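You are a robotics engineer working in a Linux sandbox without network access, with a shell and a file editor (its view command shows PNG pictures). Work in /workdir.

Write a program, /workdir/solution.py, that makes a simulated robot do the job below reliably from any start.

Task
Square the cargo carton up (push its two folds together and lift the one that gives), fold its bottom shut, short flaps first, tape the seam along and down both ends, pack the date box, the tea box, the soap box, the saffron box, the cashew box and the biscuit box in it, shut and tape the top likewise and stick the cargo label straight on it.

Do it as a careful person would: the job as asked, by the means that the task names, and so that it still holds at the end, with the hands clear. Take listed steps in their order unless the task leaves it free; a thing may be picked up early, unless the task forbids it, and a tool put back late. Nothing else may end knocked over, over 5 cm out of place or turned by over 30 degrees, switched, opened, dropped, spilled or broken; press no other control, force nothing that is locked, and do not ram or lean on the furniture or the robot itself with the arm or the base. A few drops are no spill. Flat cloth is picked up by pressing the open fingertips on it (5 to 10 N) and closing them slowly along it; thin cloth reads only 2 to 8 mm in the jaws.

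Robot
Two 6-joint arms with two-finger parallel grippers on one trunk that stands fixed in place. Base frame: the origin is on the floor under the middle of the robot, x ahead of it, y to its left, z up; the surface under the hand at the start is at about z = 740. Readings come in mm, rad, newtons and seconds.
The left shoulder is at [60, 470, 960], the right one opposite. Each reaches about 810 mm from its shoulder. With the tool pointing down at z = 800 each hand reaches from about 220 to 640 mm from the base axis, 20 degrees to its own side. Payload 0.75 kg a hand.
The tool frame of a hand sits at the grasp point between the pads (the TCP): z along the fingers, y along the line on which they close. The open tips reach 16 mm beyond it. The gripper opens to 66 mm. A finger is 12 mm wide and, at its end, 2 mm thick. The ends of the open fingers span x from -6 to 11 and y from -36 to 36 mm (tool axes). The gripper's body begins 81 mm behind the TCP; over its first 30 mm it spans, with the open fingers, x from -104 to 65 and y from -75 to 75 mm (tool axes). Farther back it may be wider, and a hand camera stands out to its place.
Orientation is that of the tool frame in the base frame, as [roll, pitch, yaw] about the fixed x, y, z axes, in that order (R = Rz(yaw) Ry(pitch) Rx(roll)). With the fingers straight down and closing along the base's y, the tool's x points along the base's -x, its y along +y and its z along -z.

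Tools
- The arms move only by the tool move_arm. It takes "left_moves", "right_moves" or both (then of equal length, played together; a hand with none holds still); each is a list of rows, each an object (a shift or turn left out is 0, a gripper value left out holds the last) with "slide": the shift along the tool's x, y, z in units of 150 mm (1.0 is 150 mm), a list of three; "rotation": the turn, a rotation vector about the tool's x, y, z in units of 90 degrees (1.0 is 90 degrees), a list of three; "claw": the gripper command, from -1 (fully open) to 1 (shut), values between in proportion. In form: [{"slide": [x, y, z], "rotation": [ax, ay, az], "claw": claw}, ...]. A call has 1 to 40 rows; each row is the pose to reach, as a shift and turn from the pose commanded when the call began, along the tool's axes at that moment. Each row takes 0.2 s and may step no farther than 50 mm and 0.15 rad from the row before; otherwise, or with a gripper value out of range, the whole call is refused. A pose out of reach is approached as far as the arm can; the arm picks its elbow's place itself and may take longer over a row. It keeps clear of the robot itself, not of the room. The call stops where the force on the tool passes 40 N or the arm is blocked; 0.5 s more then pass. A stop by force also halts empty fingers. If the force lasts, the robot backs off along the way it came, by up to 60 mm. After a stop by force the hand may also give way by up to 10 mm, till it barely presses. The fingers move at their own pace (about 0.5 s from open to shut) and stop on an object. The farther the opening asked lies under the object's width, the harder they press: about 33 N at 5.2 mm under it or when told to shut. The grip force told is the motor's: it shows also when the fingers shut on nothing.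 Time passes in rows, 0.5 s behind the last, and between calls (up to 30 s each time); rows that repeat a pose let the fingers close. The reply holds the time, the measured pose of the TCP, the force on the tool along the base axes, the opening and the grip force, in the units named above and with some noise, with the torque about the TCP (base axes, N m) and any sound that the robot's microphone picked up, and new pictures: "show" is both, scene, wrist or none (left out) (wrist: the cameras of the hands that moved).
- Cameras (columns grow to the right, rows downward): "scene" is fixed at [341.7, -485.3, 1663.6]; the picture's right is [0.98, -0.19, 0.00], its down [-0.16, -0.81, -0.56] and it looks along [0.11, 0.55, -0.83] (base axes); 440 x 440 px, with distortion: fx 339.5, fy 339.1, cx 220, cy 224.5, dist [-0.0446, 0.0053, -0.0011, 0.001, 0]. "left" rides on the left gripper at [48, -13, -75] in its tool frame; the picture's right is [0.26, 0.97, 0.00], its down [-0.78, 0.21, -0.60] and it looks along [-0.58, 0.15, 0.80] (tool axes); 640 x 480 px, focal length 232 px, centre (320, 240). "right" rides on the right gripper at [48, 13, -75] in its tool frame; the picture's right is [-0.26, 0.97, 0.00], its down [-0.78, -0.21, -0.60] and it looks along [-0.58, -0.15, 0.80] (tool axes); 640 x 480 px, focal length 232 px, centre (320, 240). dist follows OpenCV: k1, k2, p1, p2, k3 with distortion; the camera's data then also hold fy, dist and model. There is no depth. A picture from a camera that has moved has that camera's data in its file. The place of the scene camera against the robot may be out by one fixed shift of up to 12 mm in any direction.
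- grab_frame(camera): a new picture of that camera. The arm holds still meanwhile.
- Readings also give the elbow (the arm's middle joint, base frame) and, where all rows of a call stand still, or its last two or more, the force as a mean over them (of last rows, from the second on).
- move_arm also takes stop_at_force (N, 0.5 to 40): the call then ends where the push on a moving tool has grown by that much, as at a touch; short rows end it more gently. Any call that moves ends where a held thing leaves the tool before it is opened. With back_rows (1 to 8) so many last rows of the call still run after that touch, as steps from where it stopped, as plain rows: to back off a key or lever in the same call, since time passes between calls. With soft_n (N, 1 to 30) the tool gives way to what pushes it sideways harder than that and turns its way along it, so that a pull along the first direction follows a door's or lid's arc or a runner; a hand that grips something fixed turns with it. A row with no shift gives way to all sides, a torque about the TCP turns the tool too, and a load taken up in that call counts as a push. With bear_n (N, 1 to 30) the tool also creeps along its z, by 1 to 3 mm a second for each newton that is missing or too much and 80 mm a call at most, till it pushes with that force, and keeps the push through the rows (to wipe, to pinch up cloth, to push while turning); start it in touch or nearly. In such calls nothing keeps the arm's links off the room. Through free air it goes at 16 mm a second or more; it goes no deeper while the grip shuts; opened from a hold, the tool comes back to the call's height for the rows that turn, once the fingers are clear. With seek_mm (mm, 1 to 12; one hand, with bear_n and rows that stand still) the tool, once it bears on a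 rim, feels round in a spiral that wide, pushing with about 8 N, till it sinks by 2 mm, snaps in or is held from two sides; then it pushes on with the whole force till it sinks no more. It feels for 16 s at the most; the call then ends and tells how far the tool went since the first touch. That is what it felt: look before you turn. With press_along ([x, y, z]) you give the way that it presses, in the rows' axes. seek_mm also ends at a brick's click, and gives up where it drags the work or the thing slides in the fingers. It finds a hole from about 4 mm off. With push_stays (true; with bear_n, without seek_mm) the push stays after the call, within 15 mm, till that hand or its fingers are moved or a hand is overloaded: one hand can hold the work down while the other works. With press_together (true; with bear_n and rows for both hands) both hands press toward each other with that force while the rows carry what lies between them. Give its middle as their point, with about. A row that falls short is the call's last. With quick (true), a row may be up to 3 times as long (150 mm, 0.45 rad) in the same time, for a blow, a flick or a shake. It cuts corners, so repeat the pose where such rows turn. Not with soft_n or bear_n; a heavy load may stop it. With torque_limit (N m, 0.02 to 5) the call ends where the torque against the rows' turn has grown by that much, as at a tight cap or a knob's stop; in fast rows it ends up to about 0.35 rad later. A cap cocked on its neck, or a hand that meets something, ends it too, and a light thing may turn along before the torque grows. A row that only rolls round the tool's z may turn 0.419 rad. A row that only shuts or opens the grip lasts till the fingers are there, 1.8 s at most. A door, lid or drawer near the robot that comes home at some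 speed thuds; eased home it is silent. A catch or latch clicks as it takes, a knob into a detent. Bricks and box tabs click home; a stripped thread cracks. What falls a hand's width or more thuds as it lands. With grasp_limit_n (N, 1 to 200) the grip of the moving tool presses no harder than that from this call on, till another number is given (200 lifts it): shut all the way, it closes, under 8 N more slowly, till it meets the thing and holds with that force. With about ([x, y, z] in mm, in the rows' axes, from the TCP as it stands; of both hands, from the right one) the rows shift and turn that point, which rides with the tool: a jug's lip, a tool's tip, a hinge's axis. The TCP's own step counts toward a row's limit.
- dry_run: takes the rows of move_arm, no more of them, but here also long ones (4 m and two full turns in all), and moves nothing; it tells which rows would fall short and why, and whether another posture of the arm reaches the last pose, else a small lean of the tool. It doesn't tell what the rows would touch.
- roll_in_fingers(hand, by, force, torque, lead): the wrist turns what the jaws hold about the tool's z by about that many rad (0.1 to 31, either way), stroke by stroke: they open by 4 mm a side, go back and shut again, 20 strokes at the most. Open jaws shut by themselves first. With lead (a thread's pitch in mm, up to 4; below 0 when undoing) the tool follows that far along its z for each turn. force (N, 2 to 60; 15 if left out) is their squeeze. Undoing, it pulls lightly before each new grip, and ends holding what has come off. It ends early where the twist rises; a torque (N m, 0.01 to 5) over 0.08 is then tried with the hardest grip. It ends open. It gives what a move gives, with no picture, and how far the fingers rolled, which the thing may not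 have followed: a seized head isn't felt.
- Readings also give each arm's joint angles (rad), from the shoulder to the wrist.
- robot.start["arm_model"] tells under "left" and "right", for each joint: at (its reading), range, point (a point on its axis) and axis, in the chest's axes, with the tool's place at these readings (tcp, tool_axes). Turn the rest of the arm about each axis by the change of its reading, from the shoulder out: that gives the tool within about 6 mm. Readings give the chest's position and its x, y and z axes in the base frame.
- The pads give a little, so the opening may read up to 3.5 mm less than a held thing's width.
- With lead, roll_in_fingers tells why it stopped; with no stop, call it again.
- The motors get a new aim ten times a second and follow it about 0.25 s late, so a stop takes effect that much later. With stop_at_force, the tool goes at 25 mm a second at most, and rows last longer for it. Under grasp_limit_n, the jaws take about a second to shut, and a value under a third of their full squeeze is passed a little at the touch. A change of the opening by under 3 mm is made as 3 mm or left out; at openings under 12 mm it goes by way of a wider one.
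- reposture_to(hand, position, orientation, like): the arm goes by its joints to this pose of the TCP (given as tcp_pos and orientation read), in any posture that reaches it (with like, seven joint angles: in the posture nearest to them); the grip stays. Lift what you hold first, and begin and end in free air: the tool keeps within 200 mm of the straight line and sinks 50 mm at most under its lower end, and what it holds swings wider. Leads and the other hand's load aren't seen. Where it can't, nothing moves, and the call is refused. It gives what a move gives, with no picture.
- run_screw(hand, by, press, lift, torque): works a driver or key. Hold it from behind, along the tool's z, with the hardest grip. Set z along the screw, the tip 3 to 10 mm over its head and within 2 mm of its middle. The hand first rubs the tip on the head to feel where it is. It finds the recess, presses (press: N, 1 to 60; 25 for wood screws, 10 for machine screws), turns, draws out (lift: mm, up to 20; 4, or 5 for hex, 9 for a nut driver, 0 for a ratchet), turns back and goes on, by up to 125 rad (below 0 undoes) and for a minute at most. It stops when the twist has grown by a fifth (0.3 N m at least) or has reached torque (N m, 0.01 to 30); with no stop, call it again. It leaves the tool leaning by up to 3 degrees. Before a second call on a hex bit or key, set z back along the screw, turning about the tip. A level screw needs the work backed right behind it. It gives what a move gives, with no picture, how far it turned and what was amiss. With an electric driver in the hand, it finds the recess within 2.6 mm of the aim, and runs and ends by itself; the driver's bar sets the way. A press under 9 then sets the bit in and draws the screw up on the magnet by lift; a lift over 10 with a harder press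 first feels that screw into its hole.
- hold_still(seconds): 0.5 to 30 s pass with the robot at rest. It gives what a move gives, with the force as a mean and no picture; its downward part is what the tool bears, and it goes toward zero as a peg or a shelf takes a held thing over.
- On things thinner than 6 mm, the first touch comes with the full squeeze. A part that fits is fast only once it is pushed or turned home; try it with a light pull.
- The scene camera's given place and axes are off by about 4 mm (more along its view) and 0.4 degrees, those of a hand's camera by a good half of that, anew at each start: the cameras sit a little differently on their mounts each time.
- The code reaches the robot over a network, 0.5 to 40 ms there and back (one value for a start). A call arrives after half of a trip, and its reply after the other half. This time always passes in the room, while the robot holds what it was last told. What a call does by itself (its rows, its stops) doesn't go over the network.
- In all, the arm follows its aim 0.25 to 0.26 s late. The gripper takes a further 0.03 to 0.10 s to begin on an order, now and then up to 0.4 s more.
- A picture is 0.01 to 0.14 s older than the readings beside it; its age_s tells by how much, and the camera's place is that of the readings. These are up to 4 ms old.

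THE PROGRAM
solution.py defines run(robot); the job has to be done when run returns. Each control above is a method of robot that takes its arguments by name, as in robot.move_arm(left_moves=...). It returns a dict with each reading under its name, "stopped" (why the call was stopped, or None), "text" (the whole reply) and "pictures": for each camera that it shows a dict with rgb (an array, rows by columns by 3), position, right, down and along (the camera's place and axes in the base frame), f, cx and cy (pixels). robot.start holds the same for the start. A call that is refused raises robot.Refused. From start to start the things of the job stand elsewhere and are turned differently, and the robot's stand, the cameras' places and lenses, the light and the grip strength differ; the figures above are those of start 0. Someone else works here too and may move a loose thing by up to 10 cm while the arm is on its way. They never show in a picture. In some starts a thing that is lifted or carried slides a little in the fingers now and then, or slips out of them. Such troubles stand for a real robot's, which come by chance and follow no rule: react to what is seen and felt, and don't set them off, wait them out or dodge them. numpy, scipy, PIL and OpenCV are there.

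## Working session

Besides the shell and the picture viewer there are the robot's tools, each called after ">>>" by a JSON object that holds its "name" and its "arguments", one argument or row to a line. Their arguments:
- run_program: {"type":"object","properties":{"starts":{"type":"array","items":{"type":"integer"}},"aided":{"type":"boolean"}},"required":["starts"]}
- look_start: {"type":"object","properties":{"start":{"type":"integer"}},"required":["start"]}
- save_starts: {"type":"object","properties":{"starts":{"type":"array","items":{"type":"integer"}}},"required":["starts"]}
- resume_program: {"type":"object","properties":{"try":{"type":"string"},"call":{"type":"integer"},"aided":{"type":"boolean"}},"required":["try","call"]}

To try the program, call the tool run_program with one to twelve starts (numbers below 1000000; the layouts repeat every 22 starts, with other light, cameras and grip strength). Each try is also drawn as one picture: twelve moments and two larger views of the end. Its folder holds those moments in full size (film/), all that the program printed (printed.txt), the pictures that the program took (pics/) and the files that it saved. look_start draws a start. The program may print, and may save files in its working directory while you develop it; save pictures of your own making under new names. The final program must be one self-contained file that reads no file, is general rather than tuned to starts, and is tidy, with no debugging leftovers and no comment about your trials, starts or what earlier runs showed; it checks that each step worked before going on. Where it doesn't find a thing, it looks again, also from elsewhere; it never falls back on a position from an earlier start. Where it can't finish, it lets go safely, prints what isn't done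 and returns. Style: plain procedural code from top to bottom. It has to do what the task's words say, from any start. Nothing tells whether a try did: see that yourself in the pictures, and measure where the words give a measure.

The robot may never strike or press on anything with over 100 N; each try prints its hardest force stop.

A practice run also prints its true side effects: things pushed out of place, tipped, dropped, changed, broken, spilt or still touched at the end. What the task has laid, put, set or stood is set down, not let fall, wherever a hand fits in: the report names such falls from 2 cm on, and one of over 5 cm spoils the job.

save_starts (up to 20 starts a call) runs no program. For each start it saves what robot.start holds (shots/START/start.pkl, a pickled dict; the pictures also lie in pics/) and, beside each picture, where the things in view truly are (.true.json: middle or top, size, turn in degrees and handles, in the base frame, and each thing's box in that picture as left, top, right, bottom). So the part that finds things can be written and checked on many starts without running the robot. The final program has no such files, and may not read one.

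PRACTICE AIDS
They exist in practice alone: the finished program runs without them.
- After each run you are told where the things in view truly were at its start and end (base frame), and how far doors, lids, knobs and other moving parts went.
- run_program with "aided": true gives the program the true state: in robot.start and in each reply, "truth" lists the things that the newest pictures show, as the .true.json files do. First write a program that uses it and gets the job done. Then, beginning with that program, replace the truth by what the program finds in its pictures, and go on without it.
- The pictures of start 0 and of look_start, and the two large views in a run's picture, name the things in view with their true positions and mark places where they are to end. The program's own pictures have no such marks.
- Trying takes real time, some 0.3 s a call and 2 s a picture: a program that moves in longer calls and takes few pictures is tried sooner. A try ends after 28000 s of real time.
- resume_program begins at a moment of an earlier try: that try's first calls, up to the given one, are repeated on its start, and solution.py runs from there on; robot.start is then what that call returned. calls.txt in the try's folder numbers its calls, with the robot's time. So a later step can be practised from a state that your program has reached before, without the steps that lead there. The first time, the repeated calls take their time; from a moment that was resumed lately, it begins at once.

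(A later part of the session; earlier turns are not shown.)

```bash
cd /workdir; cat src/p3.py src/p4.py
```

```text
# ---------------------------------------------------------------- finding the things

# for each thing: what the pictures show of it, its colours and their least share, its masks and its possible headings
THINGS = {name: (box_blocks(size), (name,), 0.14, on_table, range(0, 180, 10)) for name, size in BOXES.items()}
THINGS['gun'] = (gun_blocks(HANDLE + HUB_FACE), ('red',), 0.6, red_on_rest, range(0, 360, 10))
THINGS['label'] = (LABEL, ('white',), 0.3, white_on_rest, range(-60, 61, 10))
THINGS['leaflet'] = (LEAFLET, ('white',), 0.14, white_on_table, range(-40, 41, 5))
THINGS['carton'] = (flat_blocks(FLAT_SKEW), ('brown',), 0.14, card_on_table, range(-50, 51, 3))
UNSEEN_PARTS = {'gun': gun_blocks(ROLL + NOSE), 'label': FEEDER}
STANCES = [(81, 3, 128, -67, 40, -98), (72, -4, 130, -58, 29, -105), (28, -10, 143, 85, 27, -39), (-36, -31, 149, 56, 89, 14),
           (31, -15, 147, 88, 26, 90), (-3, 34, 83, 58, 91, 129), (79, 29, 87, -48, 61, 64), (68, 10, 117, -54, 37, 63)]
HAND_DOUBT = [2, 1.5, 1.5, 4, 4, 4, 1.5, 1.5, 1.5, 0.2, 0.2, 0.2]
SCENE_DOUBT = [7, 7, 7, 0.3, 0.3, 0.3]


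def beside(place, x, y, z):
    """A point given from a place on the table."""
    return np.array([place[0], place[1], TABLE]) + rz(place[2]) @ [x, y, z]


def note_place(name, place):
    PLACE[name] = np.array(place[:3], float)
    ROOM[name] = placed(THINGS[name][0] + UNSEEN_PARTS.get(name, []), place)


def note_carton(**news):
    CARTON.update(news)
    ROOM['carton'] = carton_blocks(**CARTON)


def calibrate():
    """Work out the offsets of joints and cameras from views of the flat carton."""
    def offsets(values):
        return {'left': values[3:15], 'right': values[15:27], 'scene': values[27:]}

    blocks, masks = THINGS['carton'][0], card_on_table
    for hand in HANDS[::-1]:
        park(hand)
    for _ in range(3):
        views = shoot('scene')
        place = find(views, *THINGS['carton'])[1]
        for hand in HANDS:
            for stance in STANCES:
                play({hand: route(hand, np.array(stance, float), 66)}, {hand: 66}, free=True)
                views += shoot(hand)
            park(hand)
        if norm(find(shoot('scene'), *THINGS['carton'], place)[1] - place) > 4:
            continue
        values = fit(views, lambda v: placed(blocks, v), np.r_[place, np.zeros(30)], [30, 30, 6] + 2 * HAND_DOUBT + SCENE_DOUBT,
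                     masks, (60, 40, 25, 10, 4, 3), 12.0, lambda v: [camera(view, offsets(v)) for view in views])
        CAL.update(offsets(values))
        for hand in HANDS:
            resync(hand)
        if all(agreement([view for view in views if view['name'] == name], placed(blocks, values), masks) > 0.75 for name in CAL):
            note_place('carton', values)
            return
    need(False, 'the views of the flat carton do not agree')


def sweep(hand, variant=0):
    """Views of the hand's half of the table."""
    views = []
    for x in (260, 440, 620):
        spot = np.array([x, -MIRROR[hand] * (380, 200, 520)[variant], TABLE])
        views += look(hand, spot + [(320 - x) * 0.6, 0, 340], spot, (0, 1, 0))
    return views


def look_at(hand, name, place):
    """A near view of a thing from above."""
    spot = np.mean([c for c, _, _ in placed(THINGS[name][0][:2], place)], 0)
    towards = (SHOULDER[hand] - spot) * [0.2, 0.2, 0]
    return look(hand, spot + towards + (260 if name == 'gun' else 210) * UP, spot, rz(place[2])[:, 0])


def locate(name, hand, views=()):
    """Find a thing in the views, or else in new ones from nearer and from elsewhere. Tells how far it was off."""
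    known, others = PLACE.get(name), [b for other in THINGS if other != name for b in ROOM.get(other, ())]
    score, place = find(views, *THINGS[name], known, others)
    for attempt in range(6):
        if score > 0.6:
            break
        views = sweep(hand, attempt // 2) + shoot('scene') if attempt % 2 else look_at(hand, name, place)
        score, place = find(views, *THINGS[name], known if attempt % 2 else place, others)
    need(score > 0.6, 'the %s is nowhere to be seen' % name)
    if known is not None:
        place[2] = known[2] + wrap(place[2] - known[2], 180 if name in BOXES else 360)
    note_place(name, place)
    return np.inf if known is None else norm(place - known)


def survey():
    for hand in HANDS:
        ARM[hand] = {}
        carry(hand)
        resync(hand)
    ROOM['table'] = [block((700, 0, TABLE - 20), np.eye(3), (500, 900, 20))]
    ROOM['unseen'] = [block((700, 0, TABLE), np.eye(3), (500, 900, 80))]
    ROOM['leaflet'] = [block((900, 0, TABLE), np.eye(3), (240, 340, 270))]
    calibrate()
    views = sweep('left') + sweep('right') + shoot('scene')
    score, place = find(views, *THINGS['leaflet'])
    if score > 0.35:
        note_place('leaflet', place)
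    for name in ('gun', 'label'):
        locate(name, 'right', views)
    PLACE['gun at first'] = PLACE['gun']
    park('right')
    for name in BOXES:
        locate(name, 'left', views)
    del ROOM['unseen']


def see_carton(lies=False):
    """Bring the carton's place and skew up to date, searching for it if need be. Tells the angles of the upper flaps."""
    old = dict(CARTON)

    def state(values):
        if lies:
            return dict(old, **dict(zip(('middle', 'axes', 'skew'), lying(*values[:4]))))
        return dict(old, middle=np.r_[values[:2], old['middle'][2]], axes=rz(values[2]), skew=values[3], upper=values[4:])

    def model(values):
        return carton_blocks(**state(values))

    braced = max(old['upper'][0], old['upper'][2], *old['lower']) > 75
    if lies:
        guess, doubt = np.r_[PLACE['carton'], old['skew']], [20, 20, 6, 20]
    else:
        guess = np.r_[old['middle'][:2], heading(old['axes']), 0 if braced else old['skew'], old['upper']]
        doubt = [20, 20, 6, 1.5 if braced else 6] + [8 if angle < 80 else 1 for angle in old['upper']]

    def fitted(skew=None):
        start = guess.copy()
        if skew is not None:
            start[3] = skew
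            shape = [(c - TABLE * UP, R, half) for c, R, half in model(np.r_[0, 0, 0, start[3:]])]
            start[:3] = search(views, shape, lambda view: colour(view, 'brown') - colour(view, 'table'),
                               guess[2] + np.arange(-48, 49, 6), guess[:2], (160, 160))
        values = fit(views, model, start, doubt, card_in_room, (20, 10, 5, 3))
        return agreement(views, model(values), card_in_room), values

    views = [without_loads(view) for view in shoot('scene', *HANDS)]
    for attempt in range(3):
        score, values = fitted()
        if score < 0.75:
            score, values = max([(score, values)] + [fitted(skew) for skew in ((0, 30, 60, FLAT_SKEW) if lies else (guess[3],))], key=lambda x: x[0])
        if score > 0.62:
            PLACE['carton'] = values[:3]
            note_carton(**dict(state(values), upper=old['upper']))
            return values[4:]
        for hand in HANDS:
            if attempt < 2 and not len(ARM[hand]['held']) and not norm(aim_of(hand)[2]):
                views += map(without_loads, look(hand, old['middle'] + [-100 * attempt, -220 * MIRROR[hand], 300], old['middle']))
    need(False, 'the carton is not to be seen as it should be')


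def lack_of_room(hand, poses, gap, without=(), wanted=12):
    """How badly the poses suit an arm: zero if it follows them at ease and keeps clear of the room."""
    run = best_run(hand, poses)[1]
    if run is None:
        return 1000.0
    stretch = max(norm(turn_of(pose[1].T @ eased(hand, pose)[1])) for pose in poses)
    return strain(run) + 2 * stretch + sum(max(0, wanted - room_for(hand, q, gap, without + HANDS)) for q in run)


def crowding(blocks, wanted=15, own='carton'):
    """By how much the blocks of a thing come too near to the other things."""
    others = BEAM + [b for name, thing in ROOM.items() if name not in (own, 'table') for b in thing]
    return max(0, wanted - min(distances(points_of(blocks, (-1, 1), 3), others).min(), distances(points_of(others, (-1, 1), 3), blocks).min()))


# ---------------------------------------------------------------- squaring the carton and standing it up

ON_FLAPS, ON_BOTTOM = TABLE + 136.8, TABLE + 52.5   # the height of the carton's middle
WORK_PLACE, PACK_PLACE = (399, -40, 146), (398, 10, 90)


def missed(hand):
    return norm(pose_of(hand)[0] - aim_of(hand)[0])


def drag(name, goal, spots, force, gap=66):
    """Slide a thing over the table under open fingertips; spots tells where on it each hand presses."""
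    start = PLACE[name]

    def press(hand, tilt, share, lift=0, push=0):
        way = beside(start, *spots[hand]) - SHOULDER[hand]
        place = start + (goal - start) * share
        axes = tilted(atan2(way[1], way[0]) + (place[2] - start[2]) / 2, tilt)
        return at(beside(place, *spots[hand]) + lift * UP, axes, TIP, -push * UP)

    tilts = {hand: min(range(10, 55, 5), key=lambda t: t / 50 + lack_of_room(
        hand, [press(hand, t, 0, 50), press(hand, t, 0), press(hand, t, 1)], gap, (name, 'table'))) for hand in spots}

    def station(*where):
        return {hand: press(hand, tilts[hand], *where) for hand in spots}

    for hand in spots:
        travel(hand, station(0, 50)[hand], station(0)[hand], station(1)[hand], gap=gap)
    if locate(name, list(spots)[-1], shoot('scene', *spots)) > 12:
        return
    glide_both([station(0, 12)], free=True)
    glide_both([station(0), station(0, 0, force)], step=5)
    glide_both([station(1, 0, force), station(1), station(1, 12)], step=8)
    glide_both([station(1, 70)], step=20, free=True)
    note_place(name, goal)
    locate(name, list(spots)[-1], shoot('scene', *spots))


def left_fold(place, y, z, push=NO_PUSH, tilt=28):
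    """Shut fingertips beside the lying carton's left fold."""
    return at(beside(place, 0, 125 + y, z), tilted(place[2] - 90, tilt, -90), TIP, rz(place[2]) @ push)


def right_fold(place, angle, y=0, z=0, push=NO_PUSH):
    """Shut fingertips in the right fold when its wall has risen by angle."""
    point = beside(place, 0, y - 120 - 170 * cos(angle), z + 1.5 + 170 * sin(angle))
    return at(point, tilted(place[2] + 90, np.interp(angle, [0, 90, 140], [26, 42, 36]), 90), TIP, rz(place[2]) @ push)


def pinch(middle, axes, skew, back=0):
    """The left hand's hold on the long bottom flap of side 3."""
    return at(middle + axes @ (side_of(skew, 3)[0] + 112 * UP), axes @ frame((-sin(18), 0, -cos(18)), (1, 0, 0)), (2, 0, back))


def in_the_middle(place):
    """Where the open carton gets to when it is pushed sideways to the middle of the table."""
    return np.r_[beside(place, 0, min(0, 10 - place[1]), 0)[:2], place[2]]


def squaring_cost(place):
    middle = in_the_middle(place)
    arc = [right_fold(place, 0, -16), right_fold(place, 45), right_fold(place, 88), right_fold(middle, 88), right_fold(middle, 138)]
    cost = crowding(placed(flat_blocks(FLAT_SKEW), place), 10) + crowding(placed(flat_blocks(-45), middle), 10)
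    cost += lack_of_room('left', [left_fold(place, 3, 0), left_fold(place, -15, 52, tilt=50)], 0, ('carton', 'table')) + lack_of_room('right', arc, 0, ('carton', 'table'))
    return cost + lack_of_room('left', [pinch(*lying(*middle, 0), back) for back in (60, 0)], 36, ('carton',), 16)


def make_room():
    """Slide the flat carton to where both folds can be got at and it can be opened past square."""
    for _ in range(3):
        start = PLACE['carton']
        places = [start] + [np.array([x, y, a], float) for x in range(420, 541, 20) for y in range(50, 171, 20) for a in (-12, 0, 12)]
        costs = [squaring_cost(place) + norm(place - start) / 40 for place in places]
        goal = places[int(np.argmin(costs))]
        if costs[0] < min(costs) + 3 or norm(goal - start) < 8:
            return
        drag('carton', goal, {'left': (0, 60, 9), 'right': (0, -210, 13)}, 6)


def table_under(hand, pose):
    """Press on the table at a pose and tell by how much the hand's height reads too high there."""
    glide(hand, moved(pose, 8 * UP), step=10, free=True)
    glide(hand, pose, pose[:2] + (-5 * UP,), step=3)
    return pose_of(hand)[0][2] - pose[0][2]


def open_tube(higher):
    """Push the folds together till the right one gives, lift it and fold the carton over past square."""
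    place, start = PLACE['carton'], max(2, 90 - CARTON['skew'])
    flat = start < 8
    arc = [right_fold(place, a) for a in np.linspace(start, 88, 5)] + [right_fold(in_the_middle(place), a) for a in (88, 113, 138)]
    travel('left', left_fold(place, 3, 50), left_fold(place, 3, 0), left_fold(in_the_middle(place), 0, 52, tilt=50), gap=0)
    travel('right', right_fold(place, start, -22, 50), *arc, gap=0)
    see_carton(lies=True)
    if norm(PLACE['carton'] - place) > 8:
        return
    place = PLACE['carton']
    low = table_under('left', left_fold(place, 3, 0))
    high = higher + (table_under('right', right_fold(place, 0, -16, -1.5)) if flat else 0)
    glide('right', right_fold(place, start, -16, high + 4 * flat), step=4)
    glide('right', right_fold(place, start, -10, high), step=3, free=True)
    place = np.r_[beside(place, 0, 4, 0)[:2], place[2]]

    def squeeze(angle, force):
        way = unit([0, 240 + 170 * cos(angle), -170 * sin(angle)])
        return {'left': left_fold(place, -1, low, -force * way - 3 * UP),
                'right': right_fold(place, angle, -2, high * max(0, 1 - angle / 30), force * way)}

    def prop(angle, down):
        return {'left': left_fold(place, -2 - 52 * cos(angle) / sin(angle), 52, (0, -3, 0), 50),
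                'right': right_fold(place, angle, -2, push=(0, 3, -down))}

    ramp_up = ((2, 0), (2, 6), (2, 14), (8, 18), (14, 18), (20, 15), (30, 12), (45, 8), (60, 6), (68, 5))
    glide_both([squeeze(start, 0)] + [squeeze(angle, force) for angle, force in ramp_up if angle >= start] + [prop(74, 3), prop(84, 3)], step=5)
    place = in_the_middle(place)
    glide_both([prop(84, 3), prop(96, 8)], step=8)
    glide_both([{'left': left_fold(place, 40, 70, tilt=50), 'right': right_fold(place, 100, push=-8 * UP)}], step=6)
    glide('left', left_fold(place, 90, 150), left_fold(place, 205, 200), step=20, free=True)
    glide('right', *[right_fold(place, angle, push=-np.interp(angle, [100, 125], [8, 3]) * UP) for angle in range(102, 139, 6)], step=6)
    wait(6)
    glide('right', *[right_fold(place, angle, z=(138 - angle) / 4) for angle in range(130, 79, -10)], step=8)
    glide('right', right_fold(place, 80, -50, 70), step=20, free=True)
    PLACE['carton'] = place
    note_carton(skew=5)
    see_carton(lies=True)


def square():
    make_room()
    note_carton(**dict(zip(('middle', 'axes', 'skew'), lying(*PLACE['carton'], FLAT_SKEW))), upper=(0,) * 4, lower=(0,) * 4)
    for higher in (0, 0, 2, -2, 4):
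        open_tube(higher)
        if abs(CARTON['skew']) < 15:
            return
    need(False, 'the carton does not stay open')


def carry_by_flap(goal, lift):
    """Take the open carton by a flap and stand it at goal with its bottom up."""
    skew = CARTON['skew']
    start, end = at(CARTON['middle'], CARTON['axes']), at(np.r_[goal[:2], ON_FLAPS], rz(goal[2]))
    way = [between(moved(start, lift * UP), moved(end, min(lift, 55) * UP), k / 8) for k in range(9)]
    poses = [pinch(*pose[:2], skew) for pose in [start] + way + [end]]
    hover = pinch(*start[:2], skew, 60)
    travel('left', hover, *poses, gap=36)
    see_carton(lies=start[1][2, 2] < 0.5)
    if norm(CARTON['middle'] - start[0]) > 15:
        return
    poses[0] = pinch(CARTON['middle'], CARTON['axes'], CARTON['skew'])
    settle('left')
    glide('left', poses[0])
    grip('left', 0)
    if gap_of('left') < 0.4:
        grip('left', 36)
        glide('left', hover)
        return
    carry('left', weight=1.3, lever=(0, -87, 112))
    glide('left', *poses[1:-1], step=10)
    glide('left', moved(poses[-1], 10 * UP), step=8)
    carry('left')
    glide('left', moved(poses[-1], -2 * UP), step=4)
    grip('left', 36)
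    glide('left', pinch(*end[:2], skew, 60), free=True)
    note_carton(middle=end[0], axes=end[1])
    see_carton()


def off_from(goal):
    """How far the carton is from a place; a degree counts as 3 mm."""
    return norm(np.r_[CARTON['middle'][:2] - goal[:2], 3 * wrap(heading(CARTON['axes']) - goal[2])])


def free_place(x, y, angle):
    """The place near x, y at which the standing carton keeps clear of the other things."""
    places = [np.array([x + dx, y + dy, angle], float) for dx in (0, -10, 10, 20) for dy in range(-40, 61, 10)]
    return min(places, key=lambda place: norm(place - [x, y, angle]) / 4
               + crowding(carton_blocks(np.r_[place[:2], ON_FLAPS], rz(angle), 0), 22))


def stand_up():
    goal = free_place(*WORK_PLACE)
    park('right')
    for _ in range(5):
        stands = CARTON['axes'][2, 2] > 0.5
        if stands and off_from(goal) < 16:
            return
        carry_by_flap(goal, 15 if stands else 90)
    need(False, 'the carton does not stand where it can be worked on')
```

```bash
cd /workdir; cat src/p5.py src/p6.py
```

```text
# ---------------------------------------------------------------- folding the flaps

DOWN = np.diag([1.0, -1, -1])


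def on_top(x, y, z):
    """A point given from the middle of the carton's top."""
    return CARTON['middle'] + CARTON['axes'] @ [x, y, 52.5 + z]


def lean(a, b, roll=0):
    """A tool whose back leans by a towards the carton's +x and by b towards its +y."""
    return CARTON['axes'] @ rx(-b) @ ry(a) @ DOWN @ rz(roll)


def on_flap(k, angle, radius, along, off, skew=0):
    """A point on the outside of a flap, and the way that the flap faces."""
    wall, out, _, height = side_of(skew, k)
    way, face = cos(angle) * UP - sin(angle) * out, sin(angle) * UP + cos(angle) * out
    point = wall + height * UP + radius * way + (1.75 + off) * face + along * np.array([k % 2, 1 - k % 2, 0])
    return CARTON['middle'] + CARTON['axes'] @ point, CARTON['axes'] @ face


def short_flap_pose(hand, angle, gap, force=0, off=0):
    """A finger's pad on the hand's short flap; as the flaps go down they pull the carton square."""
    skew = CARTON['skew'] * np.interp(angle, [4, 28], [1, 0])
    if hand == 'left':
        point, face = on_flap(0, angle, np.interp(angle, [50, 90], [60, 54]), np.interp(angle, [30, 70], [0, 10]), off, skew)
        axes = lean(np.interp(angle, [0, 70], [30, 45]), np.interp(angle, [20, 60], [-10, 2]), np.interp(angle, [40, 95], [90, 10]))
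    else:
        point, face = on_flap(2, angle, np.interp(angle, [50, 90], [60, 44]), np.interp(angle, [20, 60], [0, -8]), off, skew)
        axes = lean(np.interp(angle, [0, 50, 90], [-20, -30, -40]), np.interp(angle, [0, 50, 90], [20, 15, 20]), np.interp(angle, [35, 85], [-90, 0]))
    return at(point, rz(-skew) @ axes, (2, -gap / 2, 16), -force * face)


def straddle(x, y, z, angle, gap, down=0, side=0):
    """The left hand astride long flap 3, its inner fingertip on the short flap."""
    return at(on_top(x, y, z), lean(42, angle, 180), (2, gap / 2, 16), CARTON['axes'] @ [0, side, -down])


def long_flap_pose(hand, angle, force=0, off=0, side=0):
    if hand == 'left':
        point, face = on_flap(3, angle, np.interp(angle, [0, 30, 90], [66, 62, 58]), 75, off)
        return at(point, lean(15, -32), TIP, -force * face)
    point, face = on_flap(1, angle, np.interp(angle, [0, 30, 90], [62, 56, 52]), 85, off)
    return at(point, lean(-22, np.interp(angle, [0, 90], [34, 30])), (2, 34, 16), side * CARTON['axes'][:, 1] - force * face)


def fold_short_flaps():
    """Both hands fold the short flaps and go on holding them."""
    def astride(start, lift):
        return {hand: moved(short_flap_pose(hand, start[hand], 36, off=15), lift * UP) for hand in HANDS}

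    start = dict.fromkeys(HANDS, 0)
    for hand in HANDS:
        travel(hand, astride(start, 42)[hand], *[short_flap_pose(hand, angle, 36) for angle in range(0, 101, 20)], gap=36)
    for attempt in range(4):
        need(attempt < 3, 'the fingers do not get astride the short flaps')
        seen = see_carton()
        start = dict(zip(HANDS, seen[::2] * min(attempt, 1)))
        glide_both([astride(start, 36)], free=True)
        glide_both([astride(start, 0)])
        if max(missed(hand) for hand in HANDS) < 11:
            break
        glide_both([astride(start, 42)])
    settle(*HANDS)
    glide_both([{hand: short_flap_pose(hand, 0, 36, off=3) for hand in HANDS}], step=8)
    angles = [*range(0, 15, 2), *range(16, 31, 3), *range(32, 101, 4)]
    gaps = [np.interp(a, [45, 85], [36, 0]) for a in angles]
    done = play({hand: [short_flap_pose(hand, a, gap, min(a / 2, 8)) for a, gap in zip(angles, gaps)] for hand in HANDS}, dict.fromkeys(HANDS, gaps))
    need(done and max(missed(hand) for hand in HANDS) < 25, 'the short flaps do not go down')
    note_carton(skew=0, upper=(95, 0, 95, 0))


def trap_short_flaps():
    """The left hand lets its short flap up, pushes it down again astride a long flap and leans that over both."""
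    glide('left', moved(aim_of('left'), 25 * UP), at(on_top(115, 0, 100), aim_of('left')[1]), gap=44, free=True)
    note_carton(upper=(50, 0, 95, 0))
    travel('left', straddle(140, -64, 75, 0, 44), straddle(88, -68, -10, 0, 44), straddle(88, -80, -7, 48, 10))
    see_carton()
    glide('left', straddle(135, -64, 70, 0, 44), free=True)
    done = glide('left', straddle(96, -64, 40, 0, 44), straddle(90, -66, 15, 0, 44, 8), straddle(88, -68, -10, 0, 44, 10), step=6)
    angles = range(0, 49, 4)
    gaps = [np.interp(a, [0, 20, 48], [36, 20, 10]) for a in angles]
    path = [straddle(88, np.interp(a, [0, 20], [-71, -80]), np.interp(a, [20, 48], [-10, -7]), a, gap, 11) for a, gap in zip(angles, gaps)]
    need(done and play({'left': path}, {'left': gaps}) and missed('left') < 25, 'the first long flap does not go over the short ones')
    note_carton(upper=(90, 0, 90, 42))


def fold_second_long_flap():
    """The right hand folds long flap 1, pushing against the left one, and ends with a finger on it and one on its wall."""
    axes = aim_of('right')[1]
    glide('right', moved(aim_of('right'), CARTON['axes'] @ [0, 10, 15]), at(on_top(-75, 30, 70), axes), at(on_top(-45, 70, 125), lean(-12, 25)), step=15)
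    angles = range(0, 91, 3)
    forces, gaps = np.interp(angles, [0, 14, 78, 90], [0, 9.5, 11, 22]), list(np.interp(angles, [40, 70], [10, 16]))
    for _ in range(3):
        glide('right', moved(long_flap_pose('right', 0, off=15), 55 * UP), step=15, free=True)
        see_carton()
        glide('right', long_flap_pose('right', 0, off=15), gap=66, free=True)
        held = [straddle(88, -80, -7, np.interp(a, [36, 60], [48, 22]), gap, np.interp(a, [50, 80], [11, 3]), force * cos(a))
                for a, force, gap in zip(angles, forces, gaps)]
        glide_both([{'left': held[0], 'right': long_flap_pose('right', 0, off=3)}], {'left': 10})
        pressing = [long_flap_pose('right', a, force) for a, force in zip(angles, forces)]
        if play({'left': held, 'right': pressing}, {'left': gaps}) and missed('right') < 20:
            return
        glide('right', moved(pose_of('right'), CARTON['axes'] @ [0, 25, 40]))
        note_carton(upper=(90, 30, 90, 20))
    need(False, 'the second long flap does not go down')


def fold_first_long_flap():
    """The left hand folds long flap 3; both creases are pressed, and spring back half way over the short flaps."""
    hold = aim_of('left')
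    glide('left', *[moved(hold, -back * hold[1][:, 2] - side * CARTON['axes'][:, 1]) for back, side in ((12, 3), (50, 4), (100, 4))], gap=34, step=10)
    note_carton(upper=(90, 90, 90, 22))
    travel('left', long_flap_pose('left', 22, off=20), long_flap_pose('left', 90), gap=0)
    see_carton()
    glide('left', long_flap_pose('left', 22, off=3))
    angles = range(22, 91, 4)
    forces = np.interp(angles, [22, 34, 78, 90], [0, 9, 10, 16])
    done = play({'left': [long_flap_pose('left', a, force) for a, force in zip(angles, forces)],
                 'right': [long_flap_pose('right', 90, 22, side=-force * cos(a)) for a, force in zip(angles, forces)]})
    need(done and missed('left') < 25, 'the first long flap does not go down')
    wait(15)
    glide_both([{hand: long_flap_pose(hand, *where) for hand in HANDS} for where in ((85, 3), (70, 3), (55, 3), (45, 0, 40))], step=10)
    note_carton(upper=(88, 53, 88, 53))


def shut_flaps():
    fold_short_flaps()
    trap_short_flaps()
    fold_second_long_flap()
    fold_first_long_flap()
    need(min(see_carton()[1::2]) > 35, 'the long flaps do not stay folded')


# ---------------------------------------------------------------- taping

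HANGING = tilted(0, 52, 180).T                             # the gun's axes in the tool, once it hangs in the jaws
ON_SEAM = np.array([[-1.0, 0, 0], [0, 0, 1], [0, 1, 0]])   # its axes in the carton's, with the handle level
GUN_BALLS = [(230, -35, 0, 28), (200, -10, 0, 35), (125, 26, 0, 60), (40, 0, 0, 20), (-50, 0, 0, 20)]
END, TAIL = 135.5, 52                                      # where the roller's middle is on an end wall; how far down it goes


def gun_grasp(place, lift=0, back=0):
    return at(beside(place, 35, 0, GUN_HEIGHT - 2 + lift), tilted(place[2], 42, 180), (0, 0, back))


def gun_grasp_cost(place):
    poses = [gun_grasp(place, 50, 40), gun_grasp(place), gun_grasp(place, 150)]
    return lack_of_room('right', poses, 44, ('gun', 'table')) + crowding(placed(THINGS['gun'][0] + UNSEEN_PARTS['gun'], place), 15, 'gun')


def slide_gun(goal):
    drag('gun', goal, {'right': (*HUB[:2], GUN_HEIGHT + 25)}, 10, 56)


def see_gun():
    """Measure with the hand's own camera how the gun lies in the jaws. Tells whether it is there."""
    point, axes, _ = pose_of('right')

    def lie(values):
        own = turn(values[:3]) @ HANGING
        return own @ [-38, 0, 6] + values[3:], own

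    def model(values):
        handle, own = lie(values)
        return [(point + axes @ (handle + own @ c), axes @ own @ R, half) for c, R, half in HANDLE + HUB_FACE]

    views = shoot('right')
    GUN['values'] = fit(views, model, GUN.get('values', np.zeros(6)) * [0, 1, 0, 1, 0, 1], [1.5, 8, 1.5, 8, 1.5, 8], red_on_rest, (50, 25, 10, 4), 4.0)
    handle, own = lie(GUN['values'])
    GUN.update(roller=handle + own @ ROLLER, axes=own)
    carry('right', [(*(handle + own @ ball[:3]), ball[3]) for ball in GUN_BALLS], 4.0, handle + own @ [100, 10, 0], GUN['roller'])
    return gap_of('right') > 8 and agreement(views, model(GUN['values']), red_on_rest, 4.0) > 0.4


def take_gun():
    """Take the gun by its handle, after pulling it nearer if it lies too far off."""
    for _ in range(8):
        place = PLACE['gun']
        if gun_grasp_cost(place) > 6:
            hub = beside(place, *HUB)
            turned = [np.r_[(hub - rz(a) @ HUB)[:2] + [dx, dy], a] for a in place[2] + np.arange(-20, 21, 10)
                      for dx in range(-100, 41, 20) for dy in range(-80, 81, 20)]
            slide_gun(min(turned, key=lambda p: gun_grasp_cost(p + [15, 0, 0]) + (norm(p - place) + abs(p[2] - place[2])) / 50))
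            continue
        travel('right', gun_grasp(place, 50, 40), gun_grasp(place), gun_grasp(place, 150), gap=44)
        if locate('gun', 'right', shoot('right')) > 15 or missed('right') > 15:
            continue
        place = PLACE['gun']
        glide('right', gun_grasp(place, 22, 20), free=True)
        glide('right', gun_grasp(place, 4), step=8, free=True)
        settle('right')
        grip('right', 0, grasp_limit_n=200)
        if gap_of('right') > 12:
            ARM['right']['taken'] = aim_of('right')
            carry('right', [(0, 0, 0, 1)], 4.0, HANGING @ [65, 10, 0])
            glide('right', gun_grasp(place, 24), step=5)
            glide('right', gun_grasp(place, 150))
            GUN.clear()
            if see_gun():
                del ROOM['gun']
                return
            if gap_of('right') > 8:
                glide('right', gun_grasp(place, 4), step=8)
            carry('right')
        grip('right', 44)
        glide('right', moved(aim_of('right'), 20 * (UP - aim_of('right')[1][:, 2])), gun_grasp(place, 150, 40), free=True)
    need(False, 'the tape gun cannot be picked up')


def put_gun_down():
    place = PLACE['gun']
    shift = GUN['roller'] - GUN['axes'] @ (ROLLER - [38, 0, -6])
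    down = [at(pose[0], pose[1], shift) for pose in (gun_grasp(place, lift) for lift in (120, 45, 4))]
    travel('right', *down)
    glide('right', down[1])
    carry('right')
    glide('right', down[2], step=5)
    grip('right', 44)
    glide('right', *[moved(down[2], lift * UP - back * down[2][1][:, 2]) for lift, back in ((21, 20), (86, 40))], free=True)
    locate('gun', 'right', shoot('right'))


def roller_pose(x, z, slope, along=0, down=0, y=0):
    """The gun with its roller at x, y, z from the middle of the top, pushing along the seam and down."""
    axes = CARTON['axes'] @ ry(-slope) @ ON_SEAM @ GUN['axes'].T
    return at(on_top(x, y, z), axes, GUN['roller'], CARTON['axes'] @ [along, 0, -down])


def roll(*points, step=6):
    need(glide('right', *[roller_pose(*point) for point in points], step=step), 'the tape gun was held up')
    point, axes, _ = pose_of('right')
    return (point + axes @ GUN['roller'] - on_top(0, 0, 0)) @ CARTON['axes']


def across_seam(z, down=0):
    """The left hand's open fingertips on both long flaps."""
    return at(on_top(88, 0, z), lean(35, 0, 180), (4, 0, 16), -down * UP)


def beside_seam(z, down=0):
    return at(on_top(10, -58, z), lean(15, -32), TIP, -down * UP)


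def lay_tape():
    """Roll up the far end, along the seam and down the near end while the left hand holds the carton."""
    whole = [(-165, 25, 78), (-150, -TAIL, 80), (-END, 20, 78), (0, 12, 78), (102, 12, 76), (104, 12, 38), (END, -TAIL, 38), (160, -76, 70)]
    travel('left', across_seam(75), across_seam(0), gap=66)
    need(travel('right', *[roller_pose(*point) for point in whole]) and see_gun(), 'the tape gun slipped')
    see_carton()
    glide('left', across_seam(50), free=True)
    glide('left', across_seam(42), across_seam(34, 14), across_seam(0, 20), across_seam(0, 24), step=6)
    need(missed('left') < 15, 'the long flaps cannot be pressed shut')
    note_carton(upper=(90,) * 4)
    glide('right', roller_pose(-160, -TAIL + 2, 80), roller_pose(-150, -TAIL, 80), step=8, free=True)
    see_carton()
    x = roll((-END, -TAIL, 80), (-END, -TAIL, 80, 8))[0]
    need(abs(x + 130) < 16, 'the roller does not meet the far end')
    roll((x, -TAIL, 80, 8), (x, -5, 78, 8))
    roll((x, 2, 78, 8), (x, 12, 78, 4), (x + 3, 22, 78), (x + 26, 22, 78), step=4)
    need(see_gun(), 'the tape gun slipped')
    z = roll((x + 27, 14, 78), (x + 27, 14, 78, 0, 9))[2]
    need(abs(z - 13) < 12, 'the roller does not meet the top')
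    roll((x + 35, z, 78, 3, 9), (15, z, 80, 3, 9))
    glide('left', across_seam(3), across_seam(20), at(on_top(150, -60, 70), across_seam(0)[1]), step=10, free=True)
    travel('left', moved(beside_seam(60), CARTON['axes'] @ [-20, -72, 0]), beside_seam(0), gap=0)
    need(see_gun(), 'the tape gun slipped')
    z = roll((102, z, 76, 3, 9), (104, z - 2, 38, 2, 8))[2]
    glide('left', beside_seam(30), beside_seam(0), beside_seam(0, 20), step=10)
    roll((114, z + 2, 38, 4, 7), step=3)
    roll((118, z + 2, 38, 4), (140, z, 39, 3), (141, z - 18, 39, 2), step=4)
    x = roll((END, z - 20, 38), (END, z - 20, 38, -9), step=3)[0]
    need(abs(x - 124) < 16, 'the roller does not meet the near end')
    roll((x, z - 12 - TAIL, 38, -9, 1), step=4)
    roll((x + 2, -TAIL, 48, -5), (x + 14, -60, 54, -2), (x + 20, -68, 58, -2), (x + 22, -74, 62, -2), (x + 24, -76, 70, -2), (x + 40, -74, 70))
    roll((175, -20, 75))
    glide('left', beside_seam(2), beside_seam(30), moved(beside_seam(70), CARTON['axes'] @ [10, -72, 0]), step=10, free=True)
    park('left')


def tape_holds():
    """Whether the pictures show tape along the seam and down both ends."""
    views = look('left', on_top(250, -70, 110), on_top(100, 0, -10)) + look('right', on_top(-250, 70, 110), on_top(-100, 0, -10))
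    see_carton()
    views += shoot('scene')
    strips = [(views, [on_top(x + dx, y, 0) for dx in range(0, 51, 10) for y in (-9, 9)]) for x in (-115, -55, 5, 65)]
    strips += [([view], [on_top(x, y, z) for z in (-12, -22, -32) for y in (-9, 0, 9)]) for view, x in zip(views, (123.5, -123.5))]
    return min(max(share_of([view], ('tape',), np.array(points)) for view in seen_in) for seen_in, points in strips) > 0.5


def tape_seam():
    for _ in range(2):
        take_gun()
        lay_tape()
        put_gun_down()
        if tape_holds():
            return
    need(False, 'the tape is not all along the seam and down both ends')


def return_gun():
    """Slide the gun back to where it lay at first, if it had to be pulled nearer."""
    home = PLACE['gun at first']
    for _ in range(4):
        if norm(beside(PLACE['gun'], *HUB) - beside(home, *HUB)) < 18 and abs(wrap(PLACE['gun'][2] - home[2])) < 10:
            return
        slide_gun(np.r_[home[:2], PLACE['gun'][2] + wrap(home[2] - PLACE['gun'][2])])
    need(False, 'the tape gun is not back in its place')
```

```bash
cd /workdir; cat src/p7.py src/p8.py src/p9.py
```

```text
# ---------------------------------------------------------------- turning the carton over and packing it

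DIAGONAL = 29.0   # from the seam to the line through two upright edges
# for each box: its place along and across the carton, the hand's lean across it, what it lies on, the hand's lean along it, the grasp's offset
SLOTS = {'date': (56, 30, 18, 0, 0, -10), 'tea': (54, -30, -18, 0, 0, -8), 'soap': (-48, 28, 17, 0, 27, 8),
         'saffron': (-48, -28, -17, 0, 27, 8), 'cashew': (-48, 34, 20, 30, 27, 8), 'biscuit': (-50, -34, -20, 22, 27, 10)}


def on_edge(hand, middle, azimuth, pitch, roll, over=0, force=0, back=0):
    """Open fingers round an upright edge of the carton, which has turned by over about the line between the hands."""
    line = rz(azimuth)[:, 0]
    inwards = line * MIRROR[hand]
    axes = turn(-line * over) @ turn(np.cross(UP, inwards) * pitch) @ frame(inwards, UP) @ rz(roll)
    return at(middle - inwards * (123 + back), axes, TIP, force * inwards)


def turn_over():
    """Hold the carton between two opposite edges and stand it on its taped bottom."""
    goal = free_place(*PACK_PLACE)

    def station(z, over, pitches, force=0, back=0):
        start = np.r_[CARTON['middle'][:2], heading(CARTON['axes']) % 360 - DIAGONAL]
        x, y, azimuth = start + (goal + [0, 0, DIAGONAL] - start) * over / 180
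        return {hand: on_edge(hand, np.array([x, y, z]), azimuth, pitch, roll, over, force, back)
                for hand, pitch, roll in zip(HANDS, pitches, (168, 0))}

    def swing():
        return [station(932, over, (0, (45 if over < 90 else -25) * cos(over) ** 2), 9) for over in range(0, 181, 5)]

    high, low, first, last = ON_FLAPS - 32, ON_BOTTOM + 32, (15, 45), (-38, -35)
    for hand in HANDS:
        way = [station(880, 0, first, 0, 65), station(high, 0, first)] + swing()[::3] + [station(low, 180, last)]
        travel(hand, *[poses[hand] for poses in way], gap=66)
    see_carton()
    glide_both([station(high, 0, first, 0, 45)], free=True)
    glide_both([station(high, 0, first, 0, 12)], step=10, free=True)
    glide_both([station(high, 0, first), station(high, 0, first, 9)], step=3)
    need(max(missed(hand) for hand in HANDS) < 14, 'the hands do not meet the carton\'s edges')
    glide_both([station(870, 0, first, 9)], step=5)
    glide_both(swing(), step=8)
    glide_both([station(890, 180, (-10, -35), 9), station(low + 21, 180, last, 9)], step=8)
    glide_both([station(low, 180, last, 9)], step=4)
    glide_both([station(low + 2, 180, last), station(low + 4, 180, last, 0, 15), station(low + 36, 180, last, 0, 60)], step=6)
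    note_carton(middle=np.r_[goal[:2], ON_BOTTOM], axes=rz(goal[2]), skew=0, upper=(0,) * 4, lower=(90,) * 4)
    see_carton()


def slide_carton():
    """Slide the upright carton between two opposite edges to where it can be shut and taped."""
    goal = free_place(*WORK_PLACE)

    def station(share, z, force=0, back=0):
        start = np.r_[CARTON['middle'][:2], heading(CARTON['axes']) % 360]
        x, y, angle = start + (goal - start) * share
        return {hand: on_edge(hand, np.array([x, y, z]), angle - DIAGONAL, pitch, 180, 0, force, back) for hand, pitch in zip(HANDS, (30, 59))}

    for _ in range(3):
        if off_from(goal) < 16:
            return
        for hand in HANDS:
            travel(hand, station(0, 860, 0, 65)[hand], *[station(k / 10, 820)[hand] for k in range(11)], gap=66)
        see_carton()
        glide_both([station(0, 820, 0, 45)], free=True)
        glide_both([station(0, 820, 0, 12)], step=10, free=True)
        glide_both([station(0, 820), station(0, 820, 8)], step=3)
        glide_both([station(k / 20, 820, 8) for k in range(1, 21)])
        glide_both([station(1, 820), station(1, 822, 0, 15), station(1, 865, 0, 60)], step=6)
        note_carton(middle=np.r_[goal[:2], ON_BOTTOM], axes=rz(goal[2]))
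        see_carton()
    need(off_from(goal) < 25, 'the carton does not stand where it can be shut')


def depth_of_grasp(name):
    return 3 if BOXES[name][2] > 25 else -1


def box_grasp(name, place, across, lift=0):
    along, offset = SLOTS[name][4:]
    return at(beside(place, offset, 0, BOXES[name][2] - depth_of_grasp(name) + lift), rz(place[2]) @ rx(across) @ ry(along) @ DOWN)


def best_grasp(name, place):
    """Cost, half turn and sideways lean of the easiest grasp of a box."""
    options = []
    for half_turn in (0, 180):
        for across in range(-20, 21, 5):
            poses = [box_grasp(name, place + [0, 0, half_turn], across, lift) for lift in (70, 0)]
            cost = abs(across) / 2 + lack_of_room('left', poses, 66, (name, 'table'), 8) + min(best_run('left', poses)[0], 20) / 2
            options.append((cost, half_turn, across))
    return min(options)


def take_box(name):
    length, width, height = BOXES[name]
    for _ in range(8):
        place = PLACE[name]
        cost, half_turn, across = best_grasp(name, place)
        if cost > 24:
            goals = [place + [dx, dy, turned] for dx in range(-90, 91, 30) for dy in range(-90, 91, 30) for turned in (-30, 0, 30)]
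            clear = [goal for goal in goals if not any(crowding(placed(THINGS[name][0], place + (goal - place) * f), 4, name) for f in (0.3, 0.6, 1))]
            goal = min(clear + [place], key=lambda goal: best_grasp(name, goal)[0] + norm(goal - place) / 30)
            if best_grasp(name, goal)[0] < cost - 5:
                drag(name, goal, {'left': (0, 0, height)}, 5, 24)
                continue
        travel('left', *[box_grasp(name, place + [0, 0, half_turn], across, lift) for lift in (70, 0)], gap=66)
        if locate(name, 'left', shoot('left')) > 15 or missed('left') > 15:
            continue
        place = PLACE[name] + [0, 0, half_turn]
        glide('left', box_grasp(name, place, across, 28), free=True)
        glide('left', box_grasp(name, place, across), step=8)
        grip('left', 0, grasp_limit_n=12)
        if abs(gap_of('left') - width) < 8:
            axes, ARM['left']['taken'] = (ry(SLOTS[name][4]) @ DOWN).T, aim_of('left')
            carry('left', [(*(axes @ [x - SLOTS[name][5], 0, depth_of_grasp(name) - height / 2]), 32) for x in (20 - length / 2, 0, length / 2 - 20)], 1.0)
            clear_of_stand = moved(box_grasp(name, place, across, 90), [max(0, 300 - place[0]) / 2, 0, 0])
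            if glide('left', box_grasp(name, place, across, 20), step=6) and glide('left', clear_of_stand) and gap_of('left') > width - 8:
                del ROOM[name]
                return
            carry('left')
        grip('left', 66)
        glide('left', box_grasp(name, place, across, 90), free=True)
    need(False, 'the %s box cannot be picked up' % name)


def lay_box(name):
    """Lower the held box past the flaps, leaning the hand so that it fits in. Tells whether the box got there."""
    (x, y, across, base, along, offset), (_, width, height) = SLOTS[name], BOXES[name]
    side = np.sign(y)
    floor = TABLE + 7.5 + base + (height - depth_of_grasp(name)) * cos(across) + width / 2 * sin(abs(across))

    def spot(y, z, share=1.0):
        return at(on_top(x + offset, y, z - on_top(0, 0, 0)[2]), CARTON['axes'] @ rx(share * across) @ ry(along) @ DOWN)

    if not travel('left', spot(0, 995, 0), spot(y, 900), spot(y, floor)) or gap_of('left') < width - 8:
        return False
    see_carton()
    glide('left', spot(5 * side, 960, 0.2), free=True)
    glide('left', spot(y + 8 * side, 900), spot(y + 8 * side, 868), spot(y - 6 * side, 848), spot(y - 6 * side, floor + 22), step=10)
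    glide('left', spot(y, floor + 12), spot(y, floor), step=4)
    carry('left')
    grip('left', min(66, width + 14))
    glide('left', spot(y - side, floor + 25), spot(y, 880), spot(0, 965, 0), step=15, free=True)
    return True


def pack():
    park('right')
    for name in BOXES:
        for attempt in range(4):
            need(attempt < 3, 'the %s box keeps slipping' % name)
            take_box(name)
            if lay_box(name):
                break
            carry('left')
            locate(name, 'left')
    grip('left', 66, grasp_limit_n=200)


# ---------------------------------------------------------------- the label

LABEL_ACROSS = 42   # from the seam to the label's middle


def label_hold(middle, axes, pitch, bend, gap, shift=(0, 0, 0), lie=(0, 0, 0)):
    """The lower finger under the label's near third, which is bent up by an angle; lie is its shift and turn in the fingers."""
    way = axes @ ry(pitch)[:, 0]
    tool = frame(way, np.cross(UP, way))
    point = middle + axes @ (np.array([-19 - 38 * cos(bend), 0, 38 * sin(bend)]) + shift)
    return at(point, tool @ ry(-lie[2]), (2 + lie[0], -gap / 2 * np.sign(tool[2, 1]), 2 + lie[1]))


def on_feeder(pitch, bend, gap, shift=(0, 0, 0)):
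    return label_hold(beside(PLACE['label'], 0, 0, LABEL_HEIGHT), rz(PLACE['label'][2]), pitch, bend, gap, shift)


def label_approach(pitch):
    return [on_feeder(pitch, 0, 66, shift) for shift in ((-16, 0, 45), (-8 - 14 * cos(pitch), 0, 0), (0, 0, 0))]


def take_label():
    """Scoop up the end of the label that stands out from the feeder, pinch it and peel the label off."""
    for _ in range(5):
        pitch = min(range(55, 76, 5), key=lambda p: p / 5 + lack_of_room('right', label_approach(p)[:2] + [on_feeder(p, p, 16)], 66, ('label',), 16))
        travel('right', *label_approach(pitch), on_feeder(pitch, pitch, 0, (14, 0, 150)), gap=66)
        if locate('label', 'right', shoot('right')) > 15 or missed('right') > 15:
            continue
        glide('right', label_approach(pitch)[1], step=8, free=True)
        settle('right')
        glide('right', label_approach(pitch)[2], step=5)
        bends = list(range(5, pitch + 1, 5)) + [pitch] * 5
        gaps = list(np.interp(bends[:-5], [0, pitch], [66, 16])) + [10, 5, 0, 0, 0]
        play({'right': [on_feeder(pitch, bend, gap) for bend, gap in zip(bends, gaps)]}, {'right': gaps})
        ARM['right']['taken'] = aim_of('right')
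        glide('right', *[on_feeder(pitch, pitch, 0, shift) for shift in ((8, 0, 15), (14, 0, 35), (14, 0, 70), (14, 0, 150))], step=6)
        carry('right', [(0, 0, 25, 42), (0, 0, 70, 42)])
        return
    need(False, 'the label cannot be picked up')


def over_carton(shift, lie=(0, 0, 0), gap=0):
    return label_hold(on_top(0, LABEL_ACROSS, 0), CARTON['axes'], 40, 40, gap, shift, lie)


def see_label():
    """The shift and turn of the label in the right hand's fingers, or None if it is not there."""
    point, axes, _ = pose_of('right')

    def model(values):
        edge, own, blocks = point + axes @ [2 + values[0], 0, 2 + values[1]], axes @ ry(values[2]), []
        for bend in (0, *values[3:]):
            own = own @ rx(bend)
            blocks.append(block(edge + 19 * own[:, 2], own, (38, 0.2, 19)))
            edge = edge + 38 * own[:, 2]
        return blocks

    for eye in ((150, 0, 190), (110, -90, 210)):
        views = look('left', on_top(*eye), on_top(0, LABEL_ACROSS, 60), CARTON['axes'][:, 1])
        values = fit(views, model, np.zeros(5), [8, 8, 8, 15, 15], white_on_rest, (40, 20, 10, 4), 4.0)
        if agreement(views, model(values), white_on_rest, 4.0) > 0.6:
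            return values[:3]
    return None


def dab(x, z, down=0):
    return at(on_top(x, LABEL_ACROSS - 3, z), lean(44, -10, 180), (4, 0, 16), -down * UP)


def stick_label(lie):
    """Lay the label along the seam, press its far end down, draw the fingers out and press all of it."""
    see_carton()
    glide('right', over_carton((10, 0, 75), lie), free=True)
    settle('right')
    glide('right', *[over_carton((z / 6, 0, z), lie) for z in (60, 36, 12, 2)], step=5)
    travel('left', dab(55, 50), dab(48, 0), gap=36)
    glide('left', dab(44, 10), dab(44, 0), dab(44, 0, 7), step=5)
    carry('right')
    gaps = [4, 8, 12, 14, 14]
    play({'right': [over_carton((0, 0, 2), lie, gap) for gap in gaps]}, {'right': gaps})
    pose = aim_of('right')
    glide('right', moved(pose, -50 * pose[1][:, 2] - 15 * CARTON['axes'][:, 0]), step=4)
    glide('right', moved(aim_of('right'), [0, -90, 50]), free=True)
    park('right')
    glide('left', dab(44, 0), dab(44, 18), step=6)
    for x in (15, -10, -30, -48):
        glide('left', dab(x + 6, 30), dab(x, 8), dab(x, 0), dab(x, 0, 8), dab(x, 0, 8), dab(x, 0), dab(x, 30), step=6)


def check_label():
    views = look('left', on_top(60, 0, 220), on_top(0, 20, 0), CARTON['axes'][:, 0])
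    see_carton()
    lying_on_top = [block((0, 0, on_top(0, 0, 0.5)[2] - TABLE), np.eye(3), LABEL[0][2])]
    score, place = find(views, lying_on_top, ('white',), 0.3, white_on_rest, range(0, 180, 10), on_top(0, LABEL_ACROSS, 0))
    need(score > 0.6, 'the label is not seen flat on the carton')
    need(abs(wrap(place[2] - heading(CARTON['axes']), 180)) < 8, 'the label sticks askew')


def label_carton():
    for _ in range(3):
        take_label()
        travel('right', over_carton((10, 0, 75)), over_carton((0, 0, 2)))
        lie = see_label()
        if lie is not None:
            stick_label(lie)
            check_label()
            return
        carry('right')
    need(False, 'the label does not stay in the fingers')


# ---------------------------------------------------------------- the job

def let_go():
    """Put back what the hands hold, open them and draw them away."""
    for hand in HANDS:
        try:
            resync(hand)
            if len(ARM[hand]['held']):
                travel(hand, moved(ARM[hand]['taken'], 80 * UP), ARM[hand]['taken'])
                glide(hand, ARM[hand]['taken'], step=6)
            carry(hand)
            grip(hand, min(66, gap_of(hand) + 20))
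            glide(hand, moved(aim_of(hand), 30 * UP - 50 * aim_of(hand)[1][:, 2]))
            park(hand)
        except Exception as trouble:
            print('The %s hand is not drawn away: %s' % (hand, trouble))


STEPS = [('finding the things', survey), ('squaring the carton', square), ('standing it bottom up', stand_up),
         ('shutting the bottom', shut_flaps), ('taping the bottom', tape_seam), ('turning it over', turn_over),
         ('packing', pack), ('turning it for shutting', slide_carton), ('shutting the top', shut_flaps), ('taping the top', tape_seam),
         ('putting the tape gun back', return_gun), ('labelling', label_carton)]


def run(robot):
    LINK.update(robot=robot, reply=robot.start)
    for number, (_, step) in enumerate(STEPS):
        try:
            step()
        except Exception as trouble:
            print('Stopped, as %s. Not done: %s.' % (trouble, ', '.join(name for name, _ in STEPS[number:])))
            let_go()
            return
    for hand in HANDS:
        park(hand)
    print('The carton is packed, taped and labelled.')
```

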